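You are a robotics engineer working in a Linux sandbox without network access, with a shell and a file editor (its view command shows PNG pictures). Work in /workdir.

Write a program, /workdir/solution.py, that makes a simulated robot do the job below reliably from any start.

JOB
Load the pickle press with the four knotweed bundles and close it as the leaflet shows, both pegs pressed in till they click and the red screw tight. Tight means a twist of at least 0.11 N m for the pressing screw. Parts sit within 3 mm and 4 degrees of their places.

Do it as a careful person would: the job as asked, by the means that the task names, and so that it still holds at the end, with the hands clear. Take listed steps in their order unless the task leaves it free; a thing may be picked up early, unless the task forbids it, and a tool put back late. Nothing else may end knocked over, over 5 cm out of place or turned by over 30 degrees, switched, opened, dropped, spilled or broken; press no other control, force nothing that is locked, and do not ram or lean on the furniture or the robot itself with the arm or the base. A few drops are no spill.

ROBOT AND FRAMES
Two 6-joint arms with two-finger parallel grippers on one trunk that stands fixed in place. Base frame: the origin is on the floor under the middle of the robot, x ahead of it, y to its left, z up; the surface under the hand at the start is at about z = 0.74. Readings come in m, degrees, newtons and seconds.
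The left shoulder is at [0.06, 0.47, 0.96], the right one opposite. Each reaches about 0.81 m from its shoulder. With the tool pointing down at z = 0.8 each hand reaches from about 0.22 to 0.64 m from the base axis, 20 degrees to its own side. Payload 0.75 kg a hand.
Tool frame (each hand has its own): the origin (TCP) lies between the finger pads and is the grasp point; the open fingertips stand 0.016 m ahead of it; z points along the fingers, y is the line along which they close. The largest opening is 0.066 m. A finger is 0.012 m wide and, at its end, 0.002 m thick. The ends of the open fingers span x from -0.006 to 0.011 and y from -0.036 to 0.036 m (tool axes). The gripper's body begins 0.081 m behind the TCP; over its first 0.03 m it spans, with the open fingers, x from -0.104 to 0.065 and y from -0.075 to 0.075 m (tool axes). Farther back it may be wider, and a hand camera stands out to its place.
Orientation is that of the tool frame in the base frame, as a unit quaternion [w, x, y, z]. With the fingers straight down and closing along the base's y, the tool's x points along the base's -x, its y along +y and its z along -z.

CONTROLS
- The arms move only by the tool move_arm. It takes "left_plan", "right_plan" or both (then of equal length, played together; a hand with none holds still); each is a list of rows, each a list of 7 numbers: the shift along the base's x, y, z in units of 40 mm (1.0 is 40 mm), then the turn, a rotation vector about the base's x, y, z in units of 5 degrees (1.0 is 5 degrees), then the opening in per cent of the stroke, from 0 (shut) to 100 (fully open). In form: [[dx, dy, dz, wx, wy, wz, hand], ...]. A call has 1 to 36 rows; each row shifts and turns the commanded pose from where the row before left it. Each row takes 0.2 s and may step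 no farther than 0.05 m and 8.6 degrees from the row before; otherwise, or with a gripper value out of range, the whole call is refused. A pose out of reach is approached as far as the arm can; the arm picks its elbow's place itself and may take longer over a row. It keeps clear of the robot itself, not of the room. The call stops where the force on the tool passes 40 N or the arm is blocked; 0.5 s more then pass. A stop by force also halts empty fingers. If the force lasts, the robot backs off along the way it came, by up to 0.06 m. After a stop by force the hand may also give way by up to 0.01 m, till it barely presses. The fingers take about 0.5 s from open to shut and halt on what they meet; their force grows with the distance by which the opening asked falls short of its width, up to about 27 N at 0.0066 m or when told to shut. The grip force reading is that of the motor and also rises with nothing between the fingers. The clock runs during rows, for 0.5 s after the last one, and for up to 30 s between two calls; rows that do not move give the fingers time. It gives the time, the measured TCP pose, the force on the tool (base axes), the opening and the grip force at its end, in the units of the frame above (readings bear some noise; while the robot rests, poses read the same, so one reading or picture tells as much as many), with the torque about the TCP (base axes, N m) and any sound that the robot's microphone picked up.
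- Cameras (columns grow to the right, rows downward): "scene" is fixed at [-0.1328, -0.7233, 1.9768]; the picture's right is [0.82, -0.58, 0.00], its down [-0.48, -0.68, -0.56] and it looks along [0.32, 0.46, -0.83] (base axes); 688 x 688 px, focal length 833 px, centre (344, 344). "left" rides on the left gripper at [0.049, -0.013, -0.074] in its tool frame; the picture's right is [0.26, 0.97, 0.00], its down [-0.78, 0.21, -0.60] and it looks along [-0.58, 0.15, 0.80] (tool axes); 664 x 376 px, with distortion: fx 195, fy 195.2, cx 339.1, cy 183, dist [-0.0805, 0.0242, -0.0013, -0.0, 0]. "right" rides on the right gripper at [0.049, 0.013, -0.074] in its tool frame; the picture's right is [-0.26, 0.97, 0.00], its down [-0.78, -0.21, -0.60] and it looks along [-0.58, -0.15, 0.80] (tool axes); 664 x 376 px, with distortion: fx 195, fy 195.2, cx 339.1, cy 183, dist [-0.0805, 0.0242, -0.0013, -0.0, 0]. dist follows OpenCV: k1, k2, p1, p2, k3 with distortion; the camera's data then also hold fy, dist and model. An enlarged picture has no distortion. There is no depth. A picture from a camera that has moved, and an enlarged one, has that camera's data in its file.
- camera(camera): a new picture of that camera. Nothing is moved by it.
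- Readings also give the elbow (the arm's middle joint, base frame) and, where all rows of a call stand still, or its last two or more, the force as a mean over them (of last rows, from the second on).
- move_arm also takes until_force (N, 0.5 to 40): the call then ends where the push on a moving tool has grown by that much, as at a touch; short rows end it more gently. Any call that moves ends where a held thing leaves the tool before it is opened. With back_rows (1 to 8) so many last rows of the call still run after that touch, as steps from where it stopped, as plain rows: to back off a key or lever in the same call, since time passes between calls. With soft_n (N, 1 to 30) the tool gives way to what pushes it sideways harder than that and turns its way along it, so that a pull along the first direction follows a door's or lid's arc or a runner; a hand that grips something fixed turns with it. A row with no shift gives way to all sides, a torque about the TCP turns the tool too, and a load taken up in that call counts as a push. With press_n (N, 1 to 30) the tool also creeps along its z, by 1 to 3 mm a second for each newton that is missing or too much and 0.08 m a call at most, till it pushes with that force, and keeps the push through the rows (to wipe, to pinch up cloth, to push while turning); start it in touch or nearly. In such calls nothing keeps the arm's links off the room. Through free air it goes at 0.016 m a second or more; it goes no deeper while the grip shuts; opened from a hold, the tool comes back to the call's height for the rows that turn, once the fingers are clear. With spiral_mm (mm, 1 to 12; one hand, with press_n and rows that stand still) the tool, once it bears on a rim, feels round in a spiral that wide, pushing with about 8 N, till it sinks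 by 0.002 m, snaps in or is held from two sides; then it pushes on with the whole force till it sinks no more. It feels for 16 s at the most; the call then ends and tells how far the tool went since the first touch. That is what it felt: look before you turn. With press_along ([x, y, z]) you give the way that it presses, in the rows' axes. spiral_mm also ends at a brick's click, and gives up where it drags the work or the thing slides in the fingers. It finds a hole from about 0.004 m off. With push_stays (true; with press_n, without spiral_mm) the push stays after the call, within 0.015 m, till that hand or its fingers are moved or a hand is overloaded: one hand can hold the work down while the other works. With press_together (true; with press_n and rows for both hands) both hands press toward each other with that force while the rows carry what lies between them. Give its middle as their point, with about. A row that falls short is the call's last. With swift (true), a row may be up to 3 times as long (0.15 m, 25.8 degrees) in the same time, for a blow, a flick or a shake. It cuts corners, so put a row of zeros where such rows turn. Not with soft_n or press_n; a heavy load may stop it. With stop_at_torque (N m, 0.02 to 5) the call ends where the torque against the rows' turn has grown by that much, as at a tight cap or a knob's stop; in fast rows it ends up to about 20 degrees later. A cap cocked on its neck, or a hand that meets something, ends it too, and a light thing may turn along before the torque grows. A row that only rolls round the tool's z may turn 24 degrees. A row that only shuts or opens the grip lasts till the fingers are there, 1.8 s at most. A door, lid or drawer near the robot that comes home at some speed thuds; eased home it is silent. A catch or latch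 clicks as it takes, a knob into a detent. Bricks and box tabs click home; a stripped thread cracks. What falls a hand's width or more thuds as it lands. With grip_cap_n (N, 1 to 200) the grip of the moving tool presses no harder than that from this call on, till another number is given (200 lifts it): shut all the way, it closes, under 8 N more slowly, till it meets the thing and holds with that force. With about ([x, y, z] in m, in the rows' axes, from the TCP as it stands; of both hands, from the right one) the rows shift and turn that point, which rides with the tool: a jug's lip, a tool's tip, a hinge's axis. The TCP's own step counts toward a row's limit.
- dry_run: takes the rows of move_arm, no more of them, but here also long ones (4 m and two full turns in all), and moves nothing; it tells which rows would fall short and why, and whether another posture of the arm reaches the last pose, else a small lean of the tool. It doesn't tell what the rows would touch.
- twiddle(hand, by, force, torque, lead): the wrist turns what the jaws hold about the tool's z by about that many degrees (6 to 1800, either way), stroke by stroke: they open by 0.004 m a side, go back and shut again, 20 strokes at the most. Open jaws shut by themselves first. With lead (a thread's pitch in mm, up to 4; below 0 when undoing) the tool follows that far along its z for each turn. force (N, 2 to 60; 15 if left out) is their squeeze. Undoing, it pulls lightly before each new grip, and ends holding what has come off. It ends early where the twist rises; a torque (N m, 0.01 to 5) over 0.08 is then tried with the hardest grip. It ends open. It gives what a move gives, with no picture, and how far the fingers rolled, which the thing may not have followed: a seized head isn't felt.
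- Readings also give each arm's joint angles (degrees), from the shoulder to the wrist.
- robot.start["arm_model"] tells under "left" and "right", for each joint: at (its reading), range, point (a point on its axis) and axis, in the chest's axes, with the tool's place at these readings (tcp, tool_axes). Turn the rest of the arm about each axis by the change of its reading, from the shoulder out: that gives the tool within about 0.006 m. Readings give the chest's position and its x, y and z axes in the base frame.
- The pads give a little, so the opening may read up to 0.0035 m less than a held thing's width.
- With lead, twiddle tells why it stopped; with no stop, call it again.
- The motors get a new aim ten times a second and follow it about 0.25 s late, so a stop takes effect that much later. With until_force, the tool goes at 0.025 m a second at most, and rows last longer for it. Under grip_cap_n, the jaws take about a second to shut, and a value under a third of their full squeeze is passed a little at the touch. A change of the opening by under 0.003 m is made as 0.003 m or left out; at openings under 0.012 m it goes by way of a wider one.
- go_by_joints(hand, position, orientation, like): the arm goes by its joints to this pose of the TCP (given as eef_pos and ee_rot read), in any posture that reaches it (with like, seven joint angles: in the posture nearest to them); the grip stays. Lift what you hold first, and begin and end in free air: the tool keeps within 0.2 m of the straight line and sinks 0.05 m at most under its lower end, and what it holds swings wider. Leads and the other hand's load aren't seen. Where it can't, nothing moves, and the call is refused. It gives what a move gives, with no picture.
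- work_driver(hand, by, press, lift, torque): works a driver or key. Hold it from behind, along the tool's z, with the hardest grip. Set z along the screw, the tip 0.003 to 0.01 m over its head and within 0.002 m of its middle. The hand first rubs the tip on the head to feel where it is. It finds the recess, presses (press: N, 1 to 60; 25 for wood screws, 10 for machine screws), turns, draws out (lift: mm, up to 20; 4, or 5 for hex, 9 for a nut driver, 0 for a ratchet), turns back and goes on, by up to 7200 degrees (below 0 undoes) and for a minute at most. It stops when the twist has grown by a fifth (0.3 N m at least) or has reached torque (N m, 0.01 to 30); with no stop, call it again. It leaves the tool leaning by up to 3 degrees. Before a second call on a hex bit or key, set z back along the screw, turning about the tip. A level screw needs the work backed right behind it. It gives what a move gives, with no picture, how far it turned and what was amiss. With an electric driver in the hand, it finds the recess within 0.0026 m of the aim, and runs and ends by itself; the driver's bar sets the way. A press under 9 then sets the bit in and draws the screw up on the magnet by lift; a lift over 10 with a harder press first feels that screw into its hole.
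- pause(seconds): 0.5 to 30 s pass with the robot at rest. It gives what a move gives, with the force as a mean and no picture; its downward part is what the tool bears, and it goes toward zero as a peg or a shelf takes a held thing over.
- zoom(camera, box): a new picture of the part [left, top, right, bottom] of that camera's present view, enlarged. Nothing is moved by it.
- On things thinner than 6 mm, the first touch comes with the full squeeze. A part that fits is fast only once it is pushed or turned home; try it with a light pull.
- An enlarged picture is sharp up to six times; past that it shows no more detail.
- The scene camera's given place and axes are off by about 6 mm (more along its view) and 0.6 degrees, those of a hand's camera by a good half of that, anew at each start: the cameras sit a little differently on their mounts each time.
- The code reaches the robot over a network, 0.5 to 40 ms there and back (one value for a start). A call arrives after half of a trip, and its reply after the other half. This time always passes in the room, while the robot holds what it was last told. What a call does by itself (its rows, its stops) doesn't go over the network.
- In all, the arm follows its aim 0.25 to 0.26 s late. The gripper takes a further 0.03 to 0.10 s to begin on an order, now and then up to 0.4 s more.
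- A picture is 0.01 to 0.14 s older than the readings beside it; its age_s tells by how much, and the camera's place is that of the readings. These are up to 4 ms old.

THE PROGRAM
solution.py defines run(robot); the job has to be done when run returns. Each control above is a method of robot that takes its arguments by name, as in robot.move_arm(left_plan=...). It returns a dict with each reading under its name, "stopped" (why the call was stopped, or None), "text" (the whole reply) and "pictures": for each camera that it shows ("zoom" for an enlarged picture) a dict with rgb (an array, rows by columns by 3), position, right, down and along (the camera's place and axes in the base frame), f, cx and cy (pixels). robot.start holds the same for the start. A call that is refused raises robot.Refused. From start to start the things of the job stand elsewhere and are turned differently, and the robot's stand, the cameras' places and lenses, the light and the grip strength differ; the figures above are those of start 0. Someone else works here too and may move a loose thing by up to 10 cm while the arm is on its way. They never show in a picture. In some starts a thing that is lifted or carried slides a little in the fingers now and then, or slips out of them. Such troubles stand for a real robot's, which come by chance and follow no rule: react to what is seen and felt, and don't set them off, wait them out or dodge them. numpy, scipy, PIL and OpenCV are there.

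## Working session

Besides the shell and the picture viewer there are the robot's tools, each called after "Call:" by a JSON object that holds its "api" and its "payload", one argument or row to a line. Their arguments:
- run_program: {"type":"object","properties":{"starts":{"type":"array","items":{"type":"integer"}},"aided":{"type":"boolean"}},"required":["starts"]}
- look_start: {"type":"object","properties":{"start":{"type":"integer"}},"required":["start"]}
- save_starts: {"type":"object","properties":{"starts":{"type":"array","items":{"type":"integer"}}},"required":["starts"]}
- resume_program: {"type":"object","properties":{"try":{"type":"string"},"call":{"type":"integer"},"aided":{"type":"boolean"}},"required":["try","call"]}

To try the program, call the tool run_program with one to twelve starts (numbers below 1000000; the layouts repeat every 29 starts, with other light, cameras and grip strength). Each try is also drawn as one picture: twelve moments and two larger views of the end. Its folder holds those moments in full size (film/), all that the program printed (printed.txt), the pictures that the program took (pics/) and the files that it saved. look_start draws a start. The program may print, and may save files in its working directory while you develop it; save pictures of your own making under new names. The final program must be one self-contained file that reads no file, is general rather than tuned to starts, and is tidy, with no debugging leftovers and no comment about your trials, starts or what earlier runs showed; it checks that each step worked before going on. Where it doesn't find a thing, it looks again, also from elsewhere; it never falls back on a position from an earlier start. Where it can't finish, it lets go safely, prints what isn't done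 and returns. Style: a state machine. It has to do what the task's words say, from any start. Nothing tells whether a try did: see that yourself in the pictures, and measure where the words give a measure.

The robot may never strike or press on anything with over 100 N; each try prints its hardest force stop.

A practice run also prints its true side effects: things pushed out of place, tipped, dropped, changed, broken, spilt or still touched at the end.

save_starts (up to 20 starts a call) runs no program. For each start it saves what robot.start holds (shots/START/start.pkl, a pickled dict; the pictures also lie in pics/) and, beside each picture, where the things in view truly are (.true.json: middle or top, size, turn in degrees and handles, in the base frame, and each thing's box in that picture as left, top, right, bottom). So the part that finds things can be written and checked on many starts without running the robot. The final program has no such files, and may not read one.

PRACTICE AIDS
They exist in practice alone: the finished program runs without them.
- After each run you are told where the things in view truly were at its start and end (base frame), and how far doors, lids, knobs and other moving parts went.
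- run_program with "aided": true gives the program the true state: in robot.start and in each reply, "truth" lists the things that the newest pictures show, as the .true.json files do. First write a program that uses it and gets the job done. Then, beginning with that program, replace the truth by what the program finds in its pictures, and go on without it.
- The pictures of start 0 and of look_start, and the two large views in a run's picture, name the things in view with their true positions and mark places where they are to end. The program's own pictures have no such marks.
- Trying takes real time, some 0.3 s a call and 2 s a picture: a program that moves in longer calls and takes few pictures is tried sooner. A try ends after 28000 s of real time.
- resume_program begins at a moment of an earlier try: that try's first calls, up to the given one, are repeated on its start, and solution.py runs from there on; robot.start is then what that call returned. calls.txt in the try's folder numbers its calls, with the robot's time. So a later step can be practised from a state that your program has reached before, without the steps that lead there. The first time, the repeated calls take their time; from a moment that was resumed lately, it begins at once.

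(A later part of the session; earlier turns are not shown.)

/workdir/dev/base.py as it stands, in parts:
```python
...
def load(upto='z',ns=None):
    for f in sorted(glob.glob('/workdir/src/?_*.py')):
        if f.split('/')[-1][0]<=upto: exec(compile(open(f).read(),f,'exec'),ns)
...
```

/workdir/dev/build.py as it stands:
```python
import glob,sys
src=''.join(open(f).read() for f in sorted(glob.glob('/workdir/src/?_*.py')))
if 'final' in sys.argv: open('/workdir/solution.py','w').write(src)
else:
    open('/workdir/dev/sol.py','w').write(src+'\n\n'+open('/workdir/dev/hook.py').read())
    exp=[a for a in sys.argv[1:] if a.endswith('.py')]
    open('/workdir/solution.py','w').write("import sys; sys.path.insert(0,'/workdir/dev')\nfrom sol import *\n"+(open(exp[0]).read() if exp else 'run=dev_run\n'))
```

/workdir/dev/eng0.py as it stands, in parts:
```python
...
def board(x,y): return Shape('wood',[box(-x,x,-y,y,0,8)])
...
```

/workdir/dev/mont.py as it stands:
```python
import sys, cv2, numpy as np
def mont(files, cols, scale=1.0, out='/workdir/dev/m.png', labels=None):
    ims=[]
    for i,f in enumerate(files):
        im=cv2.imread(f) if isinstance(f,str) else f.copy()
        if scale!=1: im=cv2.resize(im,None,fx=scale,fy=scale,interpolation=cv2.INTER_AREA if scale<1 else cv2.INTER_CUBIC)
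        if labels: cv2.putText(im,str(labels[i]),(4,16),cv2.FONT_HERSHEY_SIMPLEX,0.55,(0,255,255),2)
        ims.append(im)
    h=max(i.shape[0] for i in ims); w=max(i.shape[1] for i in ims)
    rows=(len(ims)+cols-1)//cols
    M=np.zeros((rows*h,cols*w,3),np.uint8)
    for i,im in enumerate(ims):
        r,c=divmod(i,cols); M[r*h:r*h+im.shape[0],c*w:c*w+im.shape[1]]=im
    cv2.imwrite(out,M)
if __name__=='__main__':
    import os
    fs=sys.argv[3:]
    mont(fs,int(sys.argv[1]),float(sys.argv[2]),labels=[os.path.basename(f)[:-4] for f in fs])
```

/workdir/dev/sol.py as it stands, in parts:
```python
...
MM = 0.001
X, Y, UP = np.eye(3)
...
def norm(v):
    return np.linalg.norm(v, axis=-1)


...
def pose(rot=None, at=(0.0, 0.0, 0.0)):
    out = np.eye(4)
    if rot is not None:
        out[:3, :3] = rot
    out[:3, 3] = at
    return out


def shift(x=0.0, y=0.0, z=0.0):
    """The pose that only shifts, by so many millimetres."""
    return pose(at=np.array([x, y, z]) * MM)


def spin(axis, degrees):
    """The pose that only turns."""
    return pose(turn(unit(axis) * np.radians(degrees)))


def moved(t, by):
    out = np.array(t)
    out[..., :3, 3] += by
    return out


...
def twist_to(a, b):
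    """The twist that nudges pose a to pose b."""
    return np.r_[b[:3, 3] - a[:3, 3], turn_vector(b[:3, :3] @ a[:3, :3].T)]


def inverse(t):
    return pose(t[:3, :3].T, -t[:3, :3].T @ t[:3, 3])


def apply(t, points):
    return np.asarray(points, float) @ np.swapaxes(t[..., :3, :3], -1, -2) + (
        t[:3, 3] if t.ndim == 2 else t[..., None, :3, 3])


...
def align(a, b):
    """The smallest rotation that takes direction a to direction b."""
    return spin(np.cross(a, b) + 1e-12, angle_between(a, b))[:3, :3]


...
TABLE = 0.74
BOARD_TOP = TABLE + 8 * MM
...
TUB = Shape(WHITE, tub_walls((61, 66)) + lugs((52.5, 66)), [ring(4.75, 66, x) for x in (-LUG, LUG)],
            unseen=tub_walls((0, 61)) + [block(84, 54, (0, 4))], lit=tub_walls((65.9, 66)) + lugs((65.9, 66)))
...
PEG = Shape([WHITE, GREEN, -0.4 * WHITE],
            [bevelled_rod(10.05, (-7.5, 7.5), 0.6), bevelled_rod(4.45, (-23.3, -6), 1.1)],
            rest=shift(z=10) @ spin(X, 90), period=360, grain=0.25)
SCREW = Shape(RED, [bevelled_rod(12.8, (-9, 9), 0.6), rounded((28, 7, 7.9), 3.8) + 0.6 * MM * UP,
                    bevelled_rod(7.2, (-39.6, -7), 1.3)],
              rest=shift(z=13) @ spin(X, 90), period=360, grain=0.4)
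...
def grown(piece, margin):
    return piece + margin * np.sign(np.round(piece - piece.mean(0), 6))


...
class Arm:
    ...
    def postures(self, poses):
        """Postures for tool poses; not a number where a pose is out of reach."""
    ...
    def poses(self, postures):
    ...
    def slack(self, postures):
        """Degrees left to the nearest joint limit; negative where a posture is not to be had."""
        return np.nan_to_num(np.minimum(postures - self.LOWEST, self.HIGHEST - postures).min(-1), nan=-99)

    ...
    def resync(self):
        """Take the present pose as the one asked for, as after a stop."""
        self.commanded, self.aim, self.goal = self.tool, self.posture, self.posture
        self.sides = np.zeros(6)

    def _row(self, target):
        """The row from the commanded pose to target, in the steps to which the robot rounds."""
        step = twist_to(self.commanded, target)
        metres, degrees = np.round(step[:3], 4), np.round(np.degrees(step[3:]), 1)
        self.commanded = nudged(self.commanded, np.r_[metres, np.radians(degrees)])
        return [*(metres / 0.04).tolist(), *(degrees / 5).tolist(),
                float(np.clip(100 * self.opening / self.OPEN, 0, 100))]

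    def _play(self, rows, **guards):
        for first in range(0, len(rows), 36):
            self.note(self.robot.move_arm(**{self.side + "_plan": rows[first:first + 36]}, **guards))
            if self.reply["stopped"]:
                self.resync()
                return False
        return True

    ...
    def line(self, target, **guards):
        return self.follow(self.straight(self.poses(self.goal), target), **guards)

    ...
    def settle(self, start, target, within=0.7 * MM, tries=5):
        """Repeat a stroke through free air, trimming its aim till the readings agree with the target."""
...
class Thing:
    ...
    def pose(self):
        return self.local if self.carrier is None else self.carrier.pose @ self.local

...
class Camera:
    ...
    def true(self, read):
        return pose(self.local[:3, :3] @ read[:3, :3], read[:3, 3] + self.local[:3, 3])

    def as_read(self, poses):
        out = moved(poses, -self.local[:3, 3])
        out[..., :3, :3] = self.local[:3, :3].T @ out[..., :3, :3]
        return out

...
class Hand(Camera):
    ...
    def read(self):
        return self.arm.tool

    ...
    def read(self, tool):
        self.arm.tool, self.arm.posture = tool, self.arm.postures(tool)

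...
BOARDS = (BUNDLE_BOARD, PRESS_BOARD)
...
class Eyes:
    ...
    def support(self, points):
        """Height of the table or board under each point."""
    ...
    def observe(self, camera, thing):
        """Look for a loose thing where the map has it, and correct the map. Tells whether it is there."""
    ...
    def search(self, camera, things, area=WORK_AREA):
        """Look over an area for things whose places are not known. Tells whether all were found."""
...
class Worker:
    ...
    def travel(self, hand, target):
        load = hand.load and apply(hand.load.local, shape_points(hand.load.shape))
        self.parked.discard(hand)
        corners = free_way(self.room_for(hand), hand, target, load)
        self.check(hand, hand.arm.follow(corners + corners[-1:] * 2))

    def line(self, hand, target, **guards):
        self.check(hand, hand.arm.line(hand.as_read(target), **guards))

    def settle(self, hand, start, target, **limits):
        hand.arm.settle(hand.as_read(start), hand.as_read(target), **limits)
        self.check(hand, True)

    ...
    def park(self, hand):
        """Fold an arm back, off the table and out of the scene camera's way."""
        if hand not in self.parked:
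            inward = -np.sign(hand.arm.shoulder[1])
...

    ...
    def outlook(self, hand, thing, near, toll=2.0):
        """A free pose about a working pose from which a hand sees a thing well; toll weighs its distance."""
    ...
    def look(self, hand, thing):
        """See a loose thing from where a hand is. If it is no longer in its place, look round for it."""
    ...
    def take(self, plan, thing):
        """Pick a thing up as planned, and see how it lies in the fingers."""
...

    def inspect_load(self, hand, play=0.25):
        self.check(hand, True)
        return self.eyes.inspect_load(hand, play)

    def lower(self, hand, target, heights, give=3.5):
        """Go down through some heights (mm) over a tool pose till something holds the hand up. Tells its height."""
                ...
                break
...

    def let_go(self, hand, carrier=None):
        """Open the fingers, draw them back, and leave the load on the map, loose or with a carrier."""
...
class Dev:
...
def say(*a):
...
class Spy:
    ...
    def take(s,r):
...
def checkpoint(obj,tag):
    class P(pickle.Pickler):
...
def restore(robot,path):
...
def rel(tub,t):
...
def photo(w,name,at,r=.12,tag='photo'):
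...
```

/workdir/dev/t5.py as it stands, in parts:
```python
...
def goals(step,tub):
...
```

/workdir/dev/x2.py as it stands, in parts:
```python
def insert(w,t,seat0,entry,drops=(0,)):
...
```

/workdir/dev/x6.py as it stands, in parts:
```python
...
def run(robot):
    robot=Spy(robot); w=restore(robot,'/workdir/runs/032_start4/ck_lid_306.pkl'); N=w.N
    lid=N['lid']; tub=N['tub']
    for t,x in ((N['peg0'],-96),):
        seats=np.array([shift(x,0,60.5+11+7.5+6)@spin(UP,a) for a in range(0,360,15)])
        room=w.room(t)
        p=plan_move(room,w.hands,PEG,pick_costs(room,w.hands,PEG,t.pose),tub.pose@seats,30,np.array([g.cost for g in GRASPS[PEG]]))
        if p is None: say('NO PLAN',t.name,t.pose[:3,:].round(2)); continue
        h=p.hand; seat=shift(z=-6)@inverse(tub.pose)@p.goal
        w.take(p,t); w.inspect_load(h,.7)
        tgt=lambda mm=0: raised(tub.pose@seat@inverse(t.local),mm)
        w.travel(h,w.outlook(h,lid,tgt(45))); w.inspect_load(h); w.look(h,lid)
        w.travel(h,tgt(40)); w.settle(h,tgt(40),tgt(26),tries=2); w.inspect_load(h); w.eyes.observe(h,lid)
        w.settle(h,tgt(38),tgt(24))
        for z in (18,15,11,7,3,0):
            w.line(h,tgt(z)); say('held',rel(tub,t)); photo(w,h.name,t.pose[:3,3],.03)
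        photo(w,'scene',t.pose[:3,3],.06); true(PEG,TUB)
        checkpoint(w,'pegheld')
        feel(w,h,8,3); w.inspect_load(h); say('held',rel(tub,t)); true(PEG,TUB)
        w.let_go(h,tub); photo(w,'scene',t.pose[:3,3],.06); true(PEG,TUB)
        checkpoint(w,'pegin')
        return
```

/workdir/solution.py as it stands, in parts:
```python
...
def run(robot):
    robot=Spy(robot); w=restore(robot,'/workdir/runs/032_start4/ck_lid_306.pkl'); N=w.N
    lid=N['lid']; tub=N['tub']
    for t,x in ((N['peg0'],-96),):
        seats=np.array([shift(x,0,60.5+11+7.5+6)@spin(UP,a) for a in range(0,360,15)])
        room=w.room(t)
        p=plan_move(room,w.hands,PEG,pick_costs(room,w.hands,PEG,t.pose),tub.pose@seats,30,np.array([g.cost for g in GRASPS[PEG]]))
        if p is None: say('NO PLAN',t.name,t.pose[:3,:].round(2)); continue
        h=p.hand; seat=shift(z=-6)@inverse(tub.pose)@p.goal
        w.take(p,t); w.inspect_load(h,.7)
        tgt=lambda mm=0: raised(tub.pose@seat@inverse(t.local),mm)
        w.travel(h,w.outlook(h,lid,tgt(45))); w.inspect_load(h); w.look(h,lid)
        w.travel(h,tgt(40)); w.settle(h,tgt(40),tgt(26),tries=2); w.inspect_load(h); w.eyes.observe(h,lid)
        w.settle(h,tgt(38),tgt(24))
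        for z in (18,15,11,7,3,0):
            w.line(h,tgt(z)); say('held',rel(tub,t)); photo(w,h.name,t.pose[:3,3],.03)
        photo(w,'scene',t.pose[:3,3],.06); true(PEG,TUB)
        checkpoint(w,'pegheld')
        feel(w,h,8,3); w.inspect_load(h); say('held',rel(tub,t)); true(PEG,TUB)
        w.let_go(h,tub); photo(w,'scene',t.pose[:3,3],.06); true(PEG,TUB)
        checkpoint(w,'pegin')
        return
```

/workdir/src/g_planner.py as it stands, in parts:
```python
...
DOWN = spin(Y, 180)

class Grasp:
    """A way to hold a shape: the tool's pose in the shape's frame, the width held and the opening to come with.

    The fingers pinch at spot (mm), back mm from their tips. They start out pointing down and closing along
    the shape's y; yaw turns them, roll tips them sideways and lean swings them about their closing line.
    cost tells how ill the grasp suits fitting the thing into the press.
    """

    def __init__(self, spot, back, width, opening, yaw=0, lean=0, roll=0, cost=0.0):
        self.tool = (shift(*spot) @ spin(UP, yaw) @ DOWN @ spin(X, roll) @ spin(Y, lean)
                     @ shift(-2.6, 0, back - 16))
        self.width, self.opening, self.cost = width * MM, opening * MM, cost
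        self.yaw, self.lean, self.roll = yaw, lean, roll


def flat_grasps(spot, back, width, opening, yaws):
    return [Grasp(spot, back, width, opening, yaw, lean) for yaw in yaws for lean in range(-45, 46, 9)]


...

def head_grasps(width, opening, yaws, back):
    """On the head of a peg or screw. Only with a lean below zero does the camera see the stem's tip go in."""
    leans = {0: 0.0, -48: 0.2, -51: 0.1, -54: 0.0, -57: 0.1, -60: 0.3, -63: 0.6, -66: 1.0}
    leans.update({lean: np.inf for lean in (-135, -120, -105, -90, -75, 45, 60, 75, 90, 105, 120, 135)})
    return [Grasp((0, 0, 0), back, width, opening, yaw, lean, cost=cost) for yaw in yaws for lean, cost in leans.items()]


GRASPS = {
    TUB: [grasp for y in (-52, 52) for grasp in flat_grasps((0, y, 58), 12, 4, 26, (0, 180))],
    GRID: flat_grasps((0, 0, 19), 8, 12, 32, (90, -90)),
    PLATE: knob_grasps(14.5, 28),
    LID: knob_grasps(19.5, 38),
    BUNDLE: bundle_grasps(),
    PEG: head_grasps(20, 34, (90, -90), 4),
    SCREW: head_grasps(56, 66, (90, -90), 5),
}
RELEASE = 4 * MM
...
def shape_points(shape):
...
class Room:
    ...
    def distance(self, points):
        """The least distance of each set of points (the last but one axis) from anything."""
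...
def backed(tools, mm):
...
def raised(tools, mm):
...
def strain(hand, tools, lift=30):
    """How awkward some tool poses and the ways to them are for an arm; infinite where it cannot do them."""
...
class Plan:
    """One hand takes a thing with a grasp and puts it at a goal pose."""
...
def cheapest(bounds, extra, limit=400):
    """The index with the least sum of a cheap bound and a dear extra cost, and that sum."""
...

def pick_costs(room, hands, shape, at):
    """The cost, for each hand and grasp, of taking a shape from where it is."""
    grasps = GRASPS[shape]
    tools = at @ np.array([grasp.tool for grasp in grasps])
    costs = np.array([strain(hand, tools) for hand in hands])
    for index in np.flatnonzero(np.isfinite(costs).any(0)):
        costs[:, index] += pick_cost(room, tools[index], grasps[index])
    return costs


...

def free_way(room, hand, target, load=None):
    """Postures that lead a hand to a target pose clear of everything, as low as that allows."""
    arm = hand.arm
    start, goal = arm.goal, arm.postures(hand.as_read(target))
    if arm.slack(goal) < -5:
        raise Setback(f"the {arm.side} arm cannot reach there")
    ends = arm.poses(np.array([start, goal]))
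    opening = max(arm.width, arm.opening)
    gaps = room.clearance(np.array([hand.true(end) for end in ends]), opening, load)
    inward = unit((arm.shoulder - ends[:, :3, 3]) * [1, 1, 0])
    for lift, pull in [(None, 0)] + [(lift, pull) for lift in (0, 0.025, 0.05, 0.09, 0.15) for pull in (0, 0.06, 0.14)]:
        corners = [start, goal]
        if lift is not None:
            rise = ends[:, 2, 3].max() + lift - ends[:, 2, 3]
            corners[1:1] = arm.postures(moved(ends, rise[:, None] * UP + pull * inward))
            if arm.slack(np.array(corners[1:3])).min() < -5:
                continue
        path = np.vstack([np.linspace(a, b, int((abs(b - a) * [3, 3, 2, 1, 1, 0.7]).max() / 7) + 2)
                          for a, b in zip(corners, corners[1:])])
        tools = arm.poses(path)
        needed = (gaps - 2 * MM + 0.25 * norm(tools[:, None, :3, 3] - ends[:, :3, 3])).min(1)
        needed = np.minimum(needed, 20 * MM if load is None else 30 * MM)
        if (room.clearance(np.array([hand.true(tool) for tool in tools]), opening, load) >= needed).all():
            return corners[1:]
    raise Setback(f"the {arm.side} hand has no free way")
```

```bash
cd /workdir; python3 - <<'E'
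import sys; sys.path.insert(0,'dev')
from mont import mont
import cv2,glob,json
ims=[];lab=[]
for s in (1,2,3,4,6,7,12,16,17,18,19,20,23):
    f=sorted(glob.glob(f'/workdir/shots/{s}/pics/*scene*.true.json'))[0]
    d=json.load(open(f)); d=d if isinstance(d,list) else d.get('things',d)
    b=[t for t in d if t['name']=='pickle press board'][0]['box']
    im=cv2.imread(f.replace('.true.json','.png'))
    x,y=int(b[2])-50,int(b[3])-45
    ims.append(cv2.resize(im[y-55:y+55,x-70:x+70],None,fx=2.5,fy=2.5,interpolation=cv2.INTER_CUBIC)); lab.append(s)
z=cv2.imread(sorted(glob.glob('runs/017_start4/v/*peg0*'))[0]); 
for f in sorted(glob.glob('runs/017_start4/v/*peg0*'))[:3]:
    z=cv2.imread(f); ims.append(cv2.resize(z,(275,275))); lab.append('z')
mont(ims,4,labels=lab)
E
```

```text
(no output)
```

View /workdir/dev/m.png

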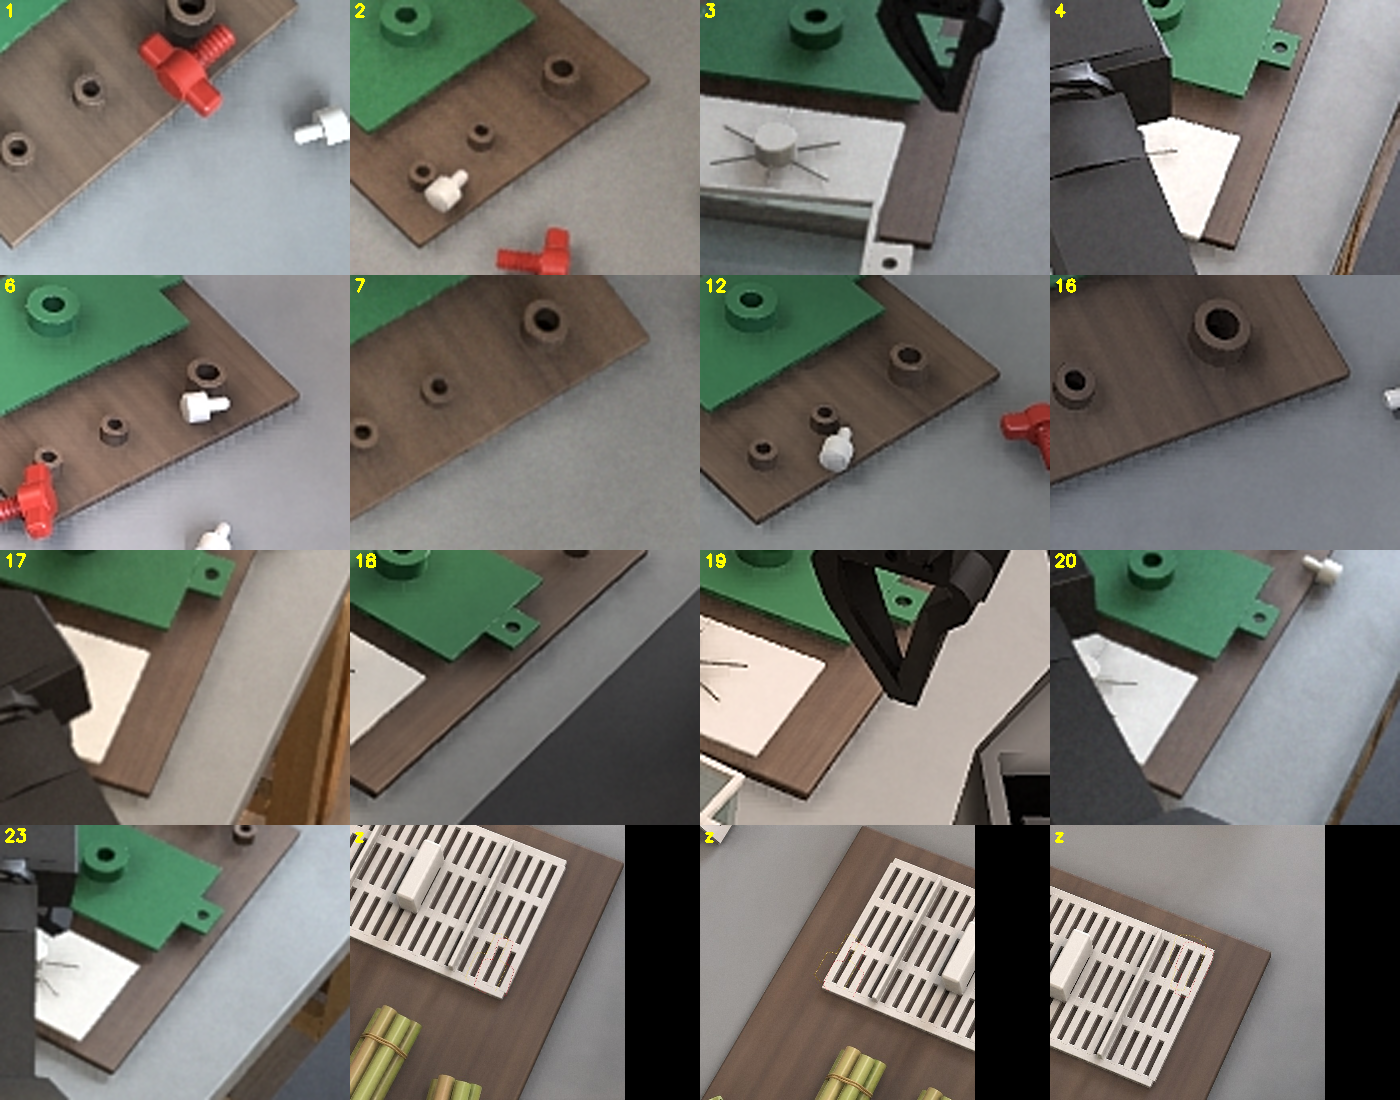

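```bash
cd /workdir
python3 - <<'E'
s=open('/workdir/dev/x6.py').read()
s=s.replace("    for t,x in ((N['peg0'],-96),):","""    t=N['peg1']; o=w.hands[0]; w.park(w.hands[1]); w.park(o); say(w.eyes.search(w.scene,[t],np.array([[.5,-.12],[.58,-.04]])))
    for t,x in ((N['peg1'],-96),):""")
open('/workdir/dev/x6.py','w').write(s)
E
python3 dev/build.py dev/x6.py
```

```text
(no output)
```

Call:
{"api": "resume_program", "payload": {
  "try": "032_start4",
  "call": 306,
  "aided": true
}}

```text
start 4: the program ran to its end; ended at 466 s after 8 calls; force stops 0; side effects: none; picture: runs/034_start4/film.png
truly, at the start (base frame, m): pickle press tub middle [0.409, 0.067, 0.773], turned -143.0 degrees; drain grid middle [0.391, 0.267, 0.761], turned 0.0 degrees; knotweed bundle middle [0.306, 0.415, 0.762], turned 11.0 degrees; knotweed bundle middle [0.364, 0.394, 0.762], turned -2.0 degrees; knotweed bundle middle [0.418, 0.39, 0.762], turned 1.0 degrees; knotweed bundle middle [0.507, 0.439, 0.761], turned 131.0 degrees; pressing plate middle [0.368, -0.116, 0.758], turned 2.0 degrees; pickle press lid middle [0.387, -0.248, 0.761], turned 3.0 degrees; locking peg middle [0.348, -0.361, 0.758], turned -87.0 degrees; locking peg middle [0.539, -0.077, 0.75], turned -104.0 degrees; pressing screw middle [0.337, -0.459, 0.753], turned 33.0 degrees; pickle press board middle [0.386, -0.232, 0.754], turned -87.0 degrees; knotweed bundle board middle [0.391, 0.329, 0.744], turned -90.0 degrees; pickle press leaflet middle [0.679, 0.041, 0.873], turned -89.0 degrees
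truly, at the end (base frame, m): pickle press tub middle [0.362, 0.053, 0.773], turned -161.0 degrees; drain grid middle [0.36, 0.054, 0.757], turned -161.0 degrees; knotweed bundle middle [0.381, 0.06, 0.762], turned 19.0 degrees; knotweed bundle middle [0.305, 0.03, 0.762], turned 20.0 degrees; knotweed bundle middle [0.418, 0.07, 0.762], turned -158.0 degrees; knotweed bundle middle [0.34, 0.047, 0.762], turned -161.0 degrees; pressing plate middle [0.363, 0.055, 0.786], turned 19.0 degrees; pickle press lid middle [0.361, 0.052, 0.813], turned -161.0 degrees; locking peg middle [0.346, -0.361, 0.758], turned -177.0 degrees; locking peg middle [0.539, -0.077, 0.75], turned -104.0 degrees; pressing screw middle [0.337, -0.459, 0.753], turned 33.0 degrees; pickle press board middle [0.386, -0.232, 0.754], turned -87.0 degrees; knotweed bundle board middle [0.391, 0.329, 0.744], turned -90.0 degrees
```

```bash
cd /workdir; cat runs/034_start4/dev.txt | cut -c1-260
```

```text
[307 463] KEY left_mean force [-0.12, 0.2, 0.38]
[307 463] KEY right_mean force [0.55, 3.97, 1.0]
[307 463] KEY right joints allow a turn about the tool's z of [170.0, -170.0]
[307 463] travel right [ 0.09 -0.24  1.  ] q [ 81. 102. 111.   2.  80.   0.] bias [ 0.6 -5.2  1.4  1.7  3.6 -3. ]
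[308 466] KEY left joints allow a turn about the tool's z of [170.0, -170.0]
[308 466] travel left [0.09 0.24 1.  ] q [-82. 102. 112.   0.  79.  -3.] bias [-2.3  4.8 -1.4 -0.5  1.4  1.6]
[313 466] cands [0.38] t 6
[314 466]  measure scene peg1 span 10/15 match 0.87 shown 1.00 surp 0.3 [ 0.8 -2.5  0.4  0.1 -0.   1.3] err [1.8 8.5 0.4] yaw -89.1
[314 466] confirm peg1 True [ 0.54 -0.07  0.75]
[314 466] True
[314 466] NO PLAN peg1 [[-0.97 -0.    0.23  0.54]
 [ 0.23 -0.    0.97 -0.07]
 [ 0.    1.    0.    0.75]]
```

```bash
cd /workdir; python3 - <<'E'
import re
p='/workdir/src/g_planner.py'; s=open(p).read()
a=s.index('class Grasp:'); b=s.index('def flat_grasps')
s=s[:a]+'''class Grasp:
    """A way to hold a shape: the tool's pose in the shape's frame, the width held and the opening to come with.

    The fingers pinch at spot (mm), back mm from their tips. They start out pointing down on the resting shape
    and closing along y; yaw turns them, roll tips them sideways and lean swings them about their closing line.
    cost tells how ill the grasp suits fitting the thing into the press.
    """

    def __init__(self, spot, back, width, opening, yaw=0, lean=0, roll=0, cost=0.0, rest=np.eye(4)):
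        self.tool = (pose(rest[:3, :3].T) @ shift(*spot) @ spin(UP, yaw) @ DOWN @ spin(X, roll) @ spin(Y, lean)
                     @ shift(-2.6, 0, back - 16))
        self.width, self.opening, self.cost = width * MM, opening * MM, cost
        self.yaw, self.lean, self.roll = yaw, lean, roll


'''+s[b:]
a=s.index('def head_grasps'); b=s.index('GRASPS = {')
s=s[:a]+'''def lying_grasps(spot, back, width, opening, yaw, leans=range(-48, 49, 8), rolls=(0,), fitting=False):
    """On a lying peg or screw, both ways round. One for fitting leans over the head and has the camera on the stem."""
    return [Grasp(spot, back, width, opening, yaw + flip, lean * way, roll, rest=PEG.rest,
                  cost=((lean - 38) / 20) ** 2 if fitting and way == 1 and lean >= 16 else np.inf)
            for flip, way in ((0, 1), (180, -1)) for lean in leans for roll in rolls]


'''+s[b:]
s=s.replace('''    PEG: head_grasps(20, 34, (90, -90), 4),
    SCREW: head_grasps(56, 66, (90, -90), 5),
''','''    PEG: (lying_grasps((0, 0, 0), 4, 20, 33, -90, rolls=(-18, 0, 18), fitting=True)
          + lying_grasps((0, 7.9, 0), 4, 30.8, 43, 0)
          + lying_grasps((0, 16, 0), 3.5, 8.9, 19, -90, range(-48, 1, 8))),
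    SCREW: (lying_grasps((0, -0.6, 0), 5, 56, 66, -90, fitting=True)
            + lying_grasps((0, 15.3, 0), 5, 48.6, 62, 0)
            + lying_grasps((0, 24, 0), 5, 14.4, 27, -90, range(-48, 17, 8))
            + lying_grasps((21.5, -0.6, 0), 5, 15.8, 29, 0, range(0, 49, 8))
            + lying_grasps((-21.5, -0.6, 0), 5, 15.8, 29, 180, range(0, 49, 8))),
''')
a=s.index('def pick_costs'); b=s.index('def free_way')
s=s[:a]+'''class Planner:
    """Weighs the ways to move a shape about a room. Tables of costs have a row per hand and a column per grasp."""

    def __init__(self, room, hands, shape):
        self.room, self.hands, self.grasps = room, hands, GRASPS[shape]
        self.tools = np.array([grasp.tool for grasp in self.grasps])

    def strains(self, poses, lift=30):
        return np.array([strain(hand, poses[..., None, :, :] @ self.tools, lift) for hand in self.hands])

    def pick_cost(self, at, g):
        return pick_cost(self.room, at @ self.tools[g], self.grasps[g])

    def place_cost(self, at, g):
        return place_cost(self.room, at @ self.tools[g], self.grasps[g])

    def takes(self, at):
        """The costs of taking the shape from a pose."""
        costs = self.strains(at)
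        for g in np.flatnonzero(np.isfinite(costs).any(0)):
            costs[:, g] += self.pick_cost(at, g)
        return costs

    def puts(self, goals, lift, surcharges):
        """The least costs of putting it at one of the goals, and which goal that is."""
        bounds = self.strains(goals, lift) + surcharges
        costs = np.full((len(self.hands), len(self.grasps)), np.inf)
        choices = np.zeros(costs.shape, int)
        for h, g in np.ndindex(costs.shape):
            index, costs[h, g] = cheapest(bounds[h, :, g], lambda goal: self.place_cost(goals[goal], g))
            choices[h, g] = index[0] if index else 0
        return costs, choices

    def direct(self, takes, puts, goals):
        costs, choices = puts
        h, g = np.unravel_index((takes + costs).argmin(), costs.shape)
        return Plan(self.hands[h], self.grasps[g], goals[choices[h, g]], takes[h, g] + costs[h, g])

    def relay(self, takes, puts, stages, stranded):
        """The plan to set the shape down at a stage from which it goes on best, or else at the least stranded cost."""
        strains, legs = self.strains(stages), {}
        bounds = (strains + takes[:, None]).min((0, 2)) + np.minimum((strains + puts[0][:, None]).min((0, 2)), stranded)

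        def excess(s):
            legs[s], first = cheapest(strains[:, s] + takes, lambda _, g: self.place_cost(stages[s], g), 12)
            second = cheapest(strains[:, s] + puts[0], lambda _, g: self.pick_cost(stages[s], g), 12)[1]
            return first + min(second, stranded[s]) - bounds[s]

        index, cost = cheapest(bounds, excess, 60)
        if index is None:
            return Plan(None, None, None, np.inf)
        h, g = legs[index[0]]
        return Plan(self.hands[h], self.grasps[g], stages[index[0]], cost)


'''+s[b:]
open(p,'w').write(s)

p='/workdir/src/h_skills.py'; s=open(p).read()
s=s.replace('''    def inspect_load(self, hand, play=0.25):''','''    def station(self):
        """The frame on the table midway between the boards, with its y towards the bundle board."""
        left, right = (next(thing.pose[:3, 3] for thing in self.things if thing.shape is shape) for shape in BOARDS)
        return pose(align(Y, (left - right) * [1, 1, 0]), np.r_[(left + right)[:2] / 2, TABLE])

    def stages(self, thing):
        """Poses in which a thing would lie flat and free on the table or a board."""
        shape, room, found = thing.shape, self.room(thing), []
        body = shape_points(shape)
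        for x in range(-130, 121, 42):
            for y in range(-480, 481, 48):
                for yaw in range(0, shape.period, 30):
                    at = self.station() @ shift(x, y) @ spin(UP, yaw) @ shape.rest
                    outline = apply(at, grown(body, 10 * MM))
                    heights = self.eyes.support(outline)
                    if np.ptp(heights) == 0 and apply(inverse(self.station()), outline)[:, 0].min() > -0.17:
                        found.append(moved(at, UP * (heights[0] - TABLE)))
        found = np.array(found)
        tops = apply(found, body)
        tops[..., 2] = BOARD_TOP + 18 * MM
        return found[room.distance(tops) > 17 * MM]

    def set_down(self, hand, goal):
        """Lay the load down at a free place."""
        self.travel(hand, raised(goal @ hand.grasp.tool, 30))
        self.inspect_load(hand)
        target = goal @ inverse(hand.load.local)
        self.settle(hand, raised(target, 30), raised(target, 14), within=2 * MM, tries=2)
        self.lower(hand, target, (5, 1, -2))
        self.let_go(hand)

    def inspect_load(self, hand, play=0.25):''')
open(p,'w').write(s)
E
cat > dev/x6.py <<'E'
def short(r): return [l[:330] for l in r['text'].split('\n') if not l.startswith(('left','right','chest','clock'))]
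def feel(w,h,force,radius):
    a=h.arm; a._play([a._row(a.commanded)]*2,press_n=force,spiral_mm=radius,press_along=list(-h.local[2,:3])); a.resync()
    say('FEEL',short(a.reply),'F',a.force)
def true(*shapes): say('TRUE',[(x['centre'],x['yaw'],x['tilt']) for s in shapes for x in Dev.truth[s]])
def fetch(w,t,seats,lift):
    tub=w.N['tub']
    for _ in range(3):
        t0=time.time(); P=Planner(w.room(t),w.hands,t.shape); takes=P.takes(t.pose); goals=tub.pose@seats
        puts=P.puts(goals,lift,np.array([g.cost for g in P.grasps])); p=P.direct(takes,puts,goals); say('direct',p.cost,time.time()-t0,takes.min(1),puts[0].min(1))
        if p.cost<9: break
        st=w.stages(t); r=P.relay(takes,puts,st,30+50*norm(st[:,:2,3]-tub.pose[:2,3])); say('relay',r.cost,len(st),time.time()-t0,r.goal)
        if r.cost+1>p.cost: break
        w.take(r,t); w.inspect_load(r.hand,.7); w.set_down(r.hand,r.goal); true(t.shape)
    w.take(p,t); w.inspect_load(p.hand,.7)
    return p
def run(robot):
    robot=Spy(robot); w=restore(robot,'/workdir/runs/032_start4/ck_lid_306.pkl'); N=w.N
    lid=N['lid']; tub=N['tub']
    for t,x in ((N['peg0'],-96),):
        seats=np.array([shift(x,0,60.5+11+7.5+6)@spin(UP,a) for a in range(0,360,15)])
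        p=fetch(w,t,seats,30)
        h=p.hand; seat=shift(z=-6)@inverse(tub.pose)@p.goal
        tgt=lambda mm=0: raised(tub.pose@seat@inverse(t.local),mm)
        w.travel(h,w.outlook(h,lid,tgt(45))); w.inspect_load(h); w.look(h,lid)
        w.travel(h,tgt(40)); w.settle(h,tgt(40),tgt(26),tries=2); w.inspect_load(h); w.eyes.observe(h,lid)
        w.settle(h,tgt(38),tgt(24))
        for z in (18,15,11,7,3,0):
            w.line(h,tgt(z)); say('held',rel(tub,t)); photo(w,h.name,t.pose[:3,3],.03)
        photo(w,'scene',t.pose[:3,3],.06); true(PEG,TUB)
        checkpoint(w,'pegheld')
        feel(w,h,8,3); w.inspect_load(h); say('held',rel(tub,t)); true(PEG,TUB)
        w.let_go(h,tub); photo(w,'scene',t.pose[:3,3],.06); true(PEG,TUB)
        checkpoint(w,'pegin')
        return
E
python3 dev/build.py dev/x6.py
cat > dev/t15.py <<'E'
import sys; sys.path.insert(0,'/workdir/dev')
from sol import *
w=restore(None,'/workdir/runs/032_start4/ck_lid_306.pkl'); N=w.N; tub=N['tub']
for t,x,z in ((N['peg0'],-96,85),(N['peg0'],96,85),(N['screw'],0,125)):
        seats=np.array([shift(x,0,z)@spin(UP,a) for a in range(0,360,15)])
        t0=time.time(); P=Planner(w.room(t),w.hands,t.shape); takes=P.takes(t.pose); goals=tub.pose@seats
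        puts=P.puts(goals,30,np.array([g.cost for g in P.grasps])); p=P.direct(takes,puts,goals); print('direct',p.cost,time.time()-t0,takes.min(1),puts[0].min(1))
        st=w.stages(t); print(time.time()-t0); r=P.relay(takes,puts,st,30+50*norm(st[:,:2,3]-tub.pose[:2,3])); print('relay',r.cost,len(st),time.time()-t0,r.goal is not None and (r.goal[:3,3],r.grasp.width,r.grasp.lean,r.hand.name))
E
python3 dev/t15.py
```

```text
direct inf 0.5966720581054688 [ inf 1.47] [1.35 1.41]
0.8942170143127441
relay 4.682473750479109 692 2.6618521213531494 (array([ 0.34, -0.24,  0.76]), 0.0308, 8, 'right')
direct inf 0.6402573585510254 [ inf 1.47] [1.43 2.31]
0.9382834434509277
relay 5.506634030478826 692 2.8115077018737793 (array([ 0.34, -0.24,  0.76]), 0.0308, 8, 'right')
direct 3.4424459154459575 0.24193644523620605 [inf 0.6] [1.25 1.46]
0.5381166934967041
relay 3.5307121646973085 412 1.2168400287628174 (array([ 0.34, -0.14,  0.76]), 0.014400000000000001, 8, 'right')
```

Call:
{"api": "resume_program", "payload": {
  "try": "032_start4",
  "call": 306,
  "aided": true
}}

```text
start 4: the program crashed; ended at 512 s after 39 calls; force stops 0; side effects: none; picture: runs/035_start4/film.png
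truly, at the start (base frame, m): pickle press tub middle [0.409, 0.067, 0.773], turned -143.0 degrees; drain grid middle [0.391, 0.267, 0.761], turned 0.0 degrees; knotweed bundle middle [0.306, 0.415, 0.762], turned 11.0 degrees; knotweed bundle middle [0.364, 0.394, 0.762], turned -2.0 degrees; knotweed bundle middle [0.418, 0.39, 0.762], turned 1.0 degrees; knotweed bundle middle [0.507, 0.439, 0.761], turned 131.0 degrees; pressing plate middle [0.368, -0.116, 0.758], turned 2.0 degrees; pickle press lid middle [0.387, -0.248, 0.761], turned 3.0 degrees; locking peg middle [0.348, -0.361, 0.758], turned -87.0 degrees; locking peg middle [0.539, -0.077, 0.75], turned -104.0 degrees; pressing screw middle [0.337, -0.459, 0.753], turned 33.0 degrees; pickle press board middle [0.386, -0.232, 0.754], turned -87.0 degrees; knotweed bundle board middle [0.391, 0.329, 0.744], turned -90.0 degrees; pickle press leaflet middle [0.679, 0.041, 0.873], turned -89.0 degrees
truly, at the end (base frame, m): pickle press tub middle [0.362, 0.053, 0.773], turned -161.0 degrees; drain grid middle [0.36, 0.054, 0.757], turned -161.0 degrees; knotweed bundle middle [0.381, 0.06, 0.762], turned 19.0 degrees; knotweed bundle middle [0.305, 0.03, 0.762], turned 20.0 degrees; knotweed bundle middle [0.418, 0.07, 0.762], turned -158.0 degrees; knotweed bundle middle [0.34, 0.047, 0.762], turned -161.0 degrees; pressing plate middle [0.363, 0.055, 0.786], turned 19.0 degrees; pickle press lid middle [0.361, 0.052, 0.813], turned -161.0 degrees; locking peg middle [0.343, -0.242, 0.758], turned -121.0 degrees; locking peg middle [0.539, -0.077, 0.75], turned -104.0 degrees; pressing screw middle [0.337, -0.459, 0.753], turned 33.0 degrees; pickle press board middle [0.386, -0.232, 0.754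], turned -87.0 degrees; knotweed bundle board middle [0.391, 0.329, 0.744], turned -90.0 degrees; blue tea bowl middle [0.373, -0.638, 0.763], turned -90.0 degrees; blue tea bowl middle [0.277, -0.67, 0.763], turned -90.0 degrees; pickle press leaflet middle [0.679, 0.041, 0.873], turned -89.0 degrees
Traceback (most recent call last):
  File "solution.py", line 24, in run
    p=fetch(w,t,seats,30)
  File "solution.py", line 17, in fetch
    w.take(p,t); w.inspect_load(p.hand,.7)
    ~~~~~~^^^^^
  File "/workdir/dev/sol.py", line 1576, in new
    r=old(self,*a,**k); after(self,r,*a,**k); return r
  File "/workdir/dev/sol.py", line 1455, in take
    raise Setback(f"the fingers met something on the way to the {thing.name}")
sol.Setback: the fingers met something on the way to the peg0
```

```bash
cd /workdir; cat runs/035_start4/dev.txt | cut -c1-230; cat runs/035_start4/printed.txt | tail -5
```

```text
[306 456] direct inf 0.5982317924499512 [ inf 1.47] [1.35 1.41]
[306 456] relay 4.682473750479109 692 2.70135760307312 [[-0.5   0.   -0.86  0.34]
 [-0.86 -0.    0.5  -0.24]
 [-0.    1.    0.    0.76]
 [ 0.    0.    0.    1.  ]]
[307 462] KEY left_mean force [0.29, 0.11, -2.87]
[307 462] KEY right_mean force [3.99, 5.89, -1.9]
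[307 462] KEY left joints allow a turn about the tool's z of [170.0, -170.0]
[307 462] travel left [0.09 0.24 1.  ] q [-83. 103. 113.   0.  79.  -3.] bias [-2.3  4.8 -1.4 -0.5  1.4  1.6]
[308 462] KEY right joints allow a turn about the tool's z of [20.0, -320.0]
[308 462] grip right 43.0 -> 42.1 0.0
[309 467] travel right [ 0.36 -0.37  0.84] q [ 16.  68. 110.   7.  52.   5.] bias [ 0.6 -5.2  1.4  1.7  3.6 -3. ]
[310 467]  measure right peg0 span 22/5 match 0.85 shown 1.01 surp 1.2 [-5.8 -2.9  1.7  0.1  0.7  0.4] err [-2.7  1.1  0.8] yaw 1.3
[311 467]  measure right peg0 span 3/2 match 0.84 shown 1.00 surp 0.3 [-0.   0.  -0.2  0.1 -1.1 -0.1] err [ 2.2  3.7 -0.9] yaw 0.9
[312 469] travel right [ 0.36 -0.37  0.81] q [ 17.  67. 114.   7.  47.   5.] bias [ 4.7 -2.8  0.3  1.7  3.1 -3.3]
[314 473] settle right lag [-0.5 -0.3 -1.1] trim [-0.3 -0.6  1.5 -0.1 -4.3 -0.8]
[315 473]  measure right peg0 span 4/2 match 0.85 shown 1.00 surp 1.8 [ 0.5  1.5  0.6 -0.7  1.1  0.5] err [ 2.7  5.  -0.2] yaw 1.4
[317 477] settle right lag [0.5 0.5 1.1] trim [-0.1 -0.6  1.8 -0.4 -4.8 -0. ]
[318 479] line right [ 352.3 -365.   769. ] lag [ 0.7 -0.2 -0.5] F [1.8 0.2 2.8] w 42.1
[319 479]  measure right peg0 span 3/2 match 0.90 shown 1.00 surp 2.0 [ 0.9 -0.6 -0.4 -0.3  1.   0.6] err [ 3.   3.9 -0.5] yaw 1.5
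[320 480] grip right 0.0 -> 30.0 32.9
[321 482] line right [ 347.6 -365.9  792.1] lag [3.1 0.7 0.9] F [ 1.   0.3 -4.6] w 30.0
[321 482] TOOK peg0 right yaw lean roll 180 8 0 cost 4.7
[322 482] inhand True [-1.8 -0.1 -0.6  0.1  1.3 -0.1]
[323 486] travel right [ 0.35 -0.24  0.8 ] q [ 43.  53.  98.  -7.  52. -16.] bias [ 3.2 -4.   0.3  2.4  2.1 -3.8]
[324 486] inhand True [-1.7 -0.1 -0.7  0.1  1.3 -0.1]
[326 490] settle right lag [-0.6 -1.9 -0.4] trim [-0.2 -0.1  1.8 -0.4 -4.2  0.2]
[327 492] line right [ 348.7 -239.7  774.3] lag [-0.4 -0.  -0.1] F [0.8 1.2 2.1] w 30.0
[328 493] line right [ 348.7 -239.7  771. ] lag [-0.4 -0.  -0.8] F [1.1 1.7 2.1] w 30.0
[329 494] line right [ 348.  -240.2  768.7] lag [ 0.3  0.5 -1.5] F [-1.  -0.4  9.5] w 30.0
[330 496] grip right 34.8 -> 34.7 0.0
[331 498] line right [ 351.9 -235.1  811.2] lag [-1.1 -0.6  2.2] F [-0.1  0.  -3.7] w 34.7
[331 498] TRUE [([0.343, -0.242, 0.758], -121.0, 90), ([0.539, -0.077, 0.75], -104.0, 90)]
[331 498] direct 2.927918832615296 0.6368746757507324 [ inf 0.36] [1.35 1.4 ]
[332 499] grip right 33.0 -> 32.0 0.0
[333 503] KEY right hand out of reach, approached as far as the arm can row 14 (row 14: the arm would meet the robot's body; short by 0.002 m and 4.0 degrees)
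[333 503] travel right [ 0.29 -0.21  0.82] q [ 65.  55. 108. -43.  56. -39.] bias [ 3.2 -4.   0.3  2.4  2.1 -3.8]
[334 503]  measure right peg0 span 16/13 match 0.98 shown 0.95 surp 2.0 [ 0.   8.2  1.2  1.2  2.4 -0.2] err [-2.9 12.1  0.7] yaw 0.6
[335 503]  measure right peg0 span 3/2 match 0.98 shown 0.95 surp 0.3 [ 0.1  0.  -0.1 -0.3  0.4  0. ] err [-2.8  6.5 -0.4] yaw 0.2
[336 504] travel right [ 0.31 -0.22  0.8 ] q [ 62.  53. 106. -41.  53. -43.] bias [ 2.8 -8.9 -1.2  1.9  1.5 -4.2]
[338 507] settle right lag [-1.1  4.   3.8] trim [  7.4  -0.3   6.4 -18.5  -3.   -2.8]
[339 507]  measure right peg0 span 3/1 match 0.97 shown 1.00 surp 0.8 [-0.6  0.  -0.2  0.5 -0.2  0. ] err [-3.4  6.5 -0.5] yaw 0.3
[343 510] settle right lag [ 3.5  1.2 -4.3] trim [ 13.6  -3.8  14.4 -48.7  -6.2  -0.9]
[344 511] line right [ 319.2 -226.2  784.2] lag [ 12.8  -4.4 -18.5] F [ 1.5  1.8 -2.7] w 32.0
[345 512] line right [ 318.2 -225.8  784.9] lag [-9.5  9.6 16.5] F [ 1.2  1.9 -3.3] w 32.0
  File "/workdir/dev/sol.py", line 1576, in new
    r=old(self,*a,**k); after(self,r,*a,**k); return r
  File "/workdir/dev/sol.py", line 1455, in take
    raise Setback(f"the fingers met something on the way to the {thing.name}")
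sol.Setback: the fingers met something on the way to the peg0
```

```bash
cd /workdir; ls runs/035_start4 | head; grep -n "333\|338\|344" runs/035_start4/calls.txt | cut -c1-400; python3 - <<'E'
import json,glob,collections
c=collections.defaultdict(list)
for s in range(29):
    got=set()
    for f in glob.glob(f'/workdir/shots/{s}/pics/*.true.json'):
        d=json.load(open(f)); d=d if isinstance(d,list) else d.get('things',d)
        b=[t for t in d if t['name']=='pickle press board']
        for t in d:
            if not any(k in t['name'] for k in ('pickle','knotweed','peg','pressing','grid')):
                k=(t['name'],tuple(t['centre']))
                if k not in got: got.add(k); c[t['name']].append((s,t['centre'],t.get('size')))
for k,v in c.items(): print(k,len(v),v[:30])
E
```

```text
calls.txt
dev.txt
film
film.png
pics
printed.txt
solution.py
v
232:232 338.1 s move_arm
233:233 338.1 s zoom
234:234 338.2 s zoom
333:333 502.7 s move_arm
338:338 507.1 s move_arm
344:344 510.8 s move_arm
```

View /workdir/runs/035_start4/film.png

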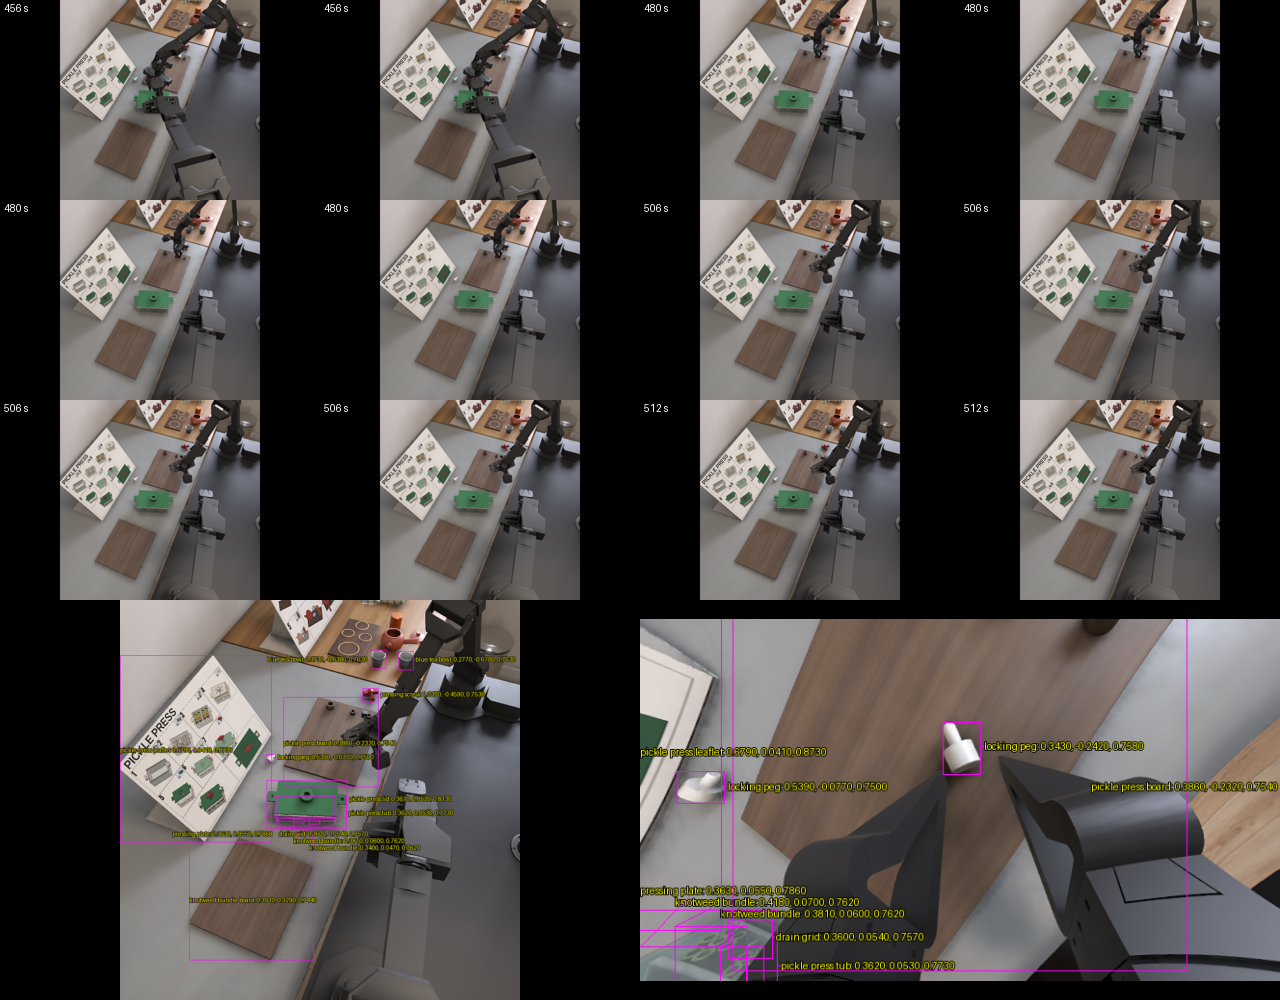

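```bash
cd /workdir; python3 - <<'E'
import sys; sys.path.insert(0,'dev')
from mont import mont
import glob
ss=[0,1,2,3,5,6,7,8,9,10,11,12]
mont([sorted(glob.glob(f'/workdir/shots/{s}/pics/*scene.png'))[0] for s in ss],4,.58,labels=ss)
E
cat > dev/x7.py <<'E'
def run(robot):
    robot=Spy(robot); w=restore(robot,'/workdir/runs/032_start4/ck_lid_306.pkl'); N=w.N
    l,r=w.hands; w.park(l); w.park(r); a=r.arm
    rng=np.random.default_rng(0); out=[]
    def ask(T):
        st=twist_to(a.commanded,T); d=robot.dry_run(right_plan=[[*(st[:3]/.04).tolist(),*(np.degrees(st[3:])/5).tolist(),50]]); return d['text']
    g=[g for g in GRASPS[PEG] if g.yaw==-90 and g.lean==40 and g.roll==0][0]
    T=np.array([[-.5,0,-.866,.34],[-.866,0,.5,-.24],[0,1,0,.758],[0,0,0,1]])@g.tool
    say(ask(r.as_read(backed(T,30))))
    t0=time.time()
    while len(out)<400:
        T=moved(spin(UP,rng.uniform(0,360))@spin(Y,rng.uniform(0,70))@spin(UP,rng.uniform(0,360))@DOWN,[rng.uniform(.22,.5),rng.uniform(-.55,.2),rng.uniform(.76,.9)])
        q=a.postures(T)
        if a.slack(q)<0: continue
        out.append((T,q,ask(T)))
    say(time.time()-t0)
    pickle.dump(out,open('dry.pkl','wb'))
E
python3 dev/build.py dev/x7.py
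```

```text
(no output)
```

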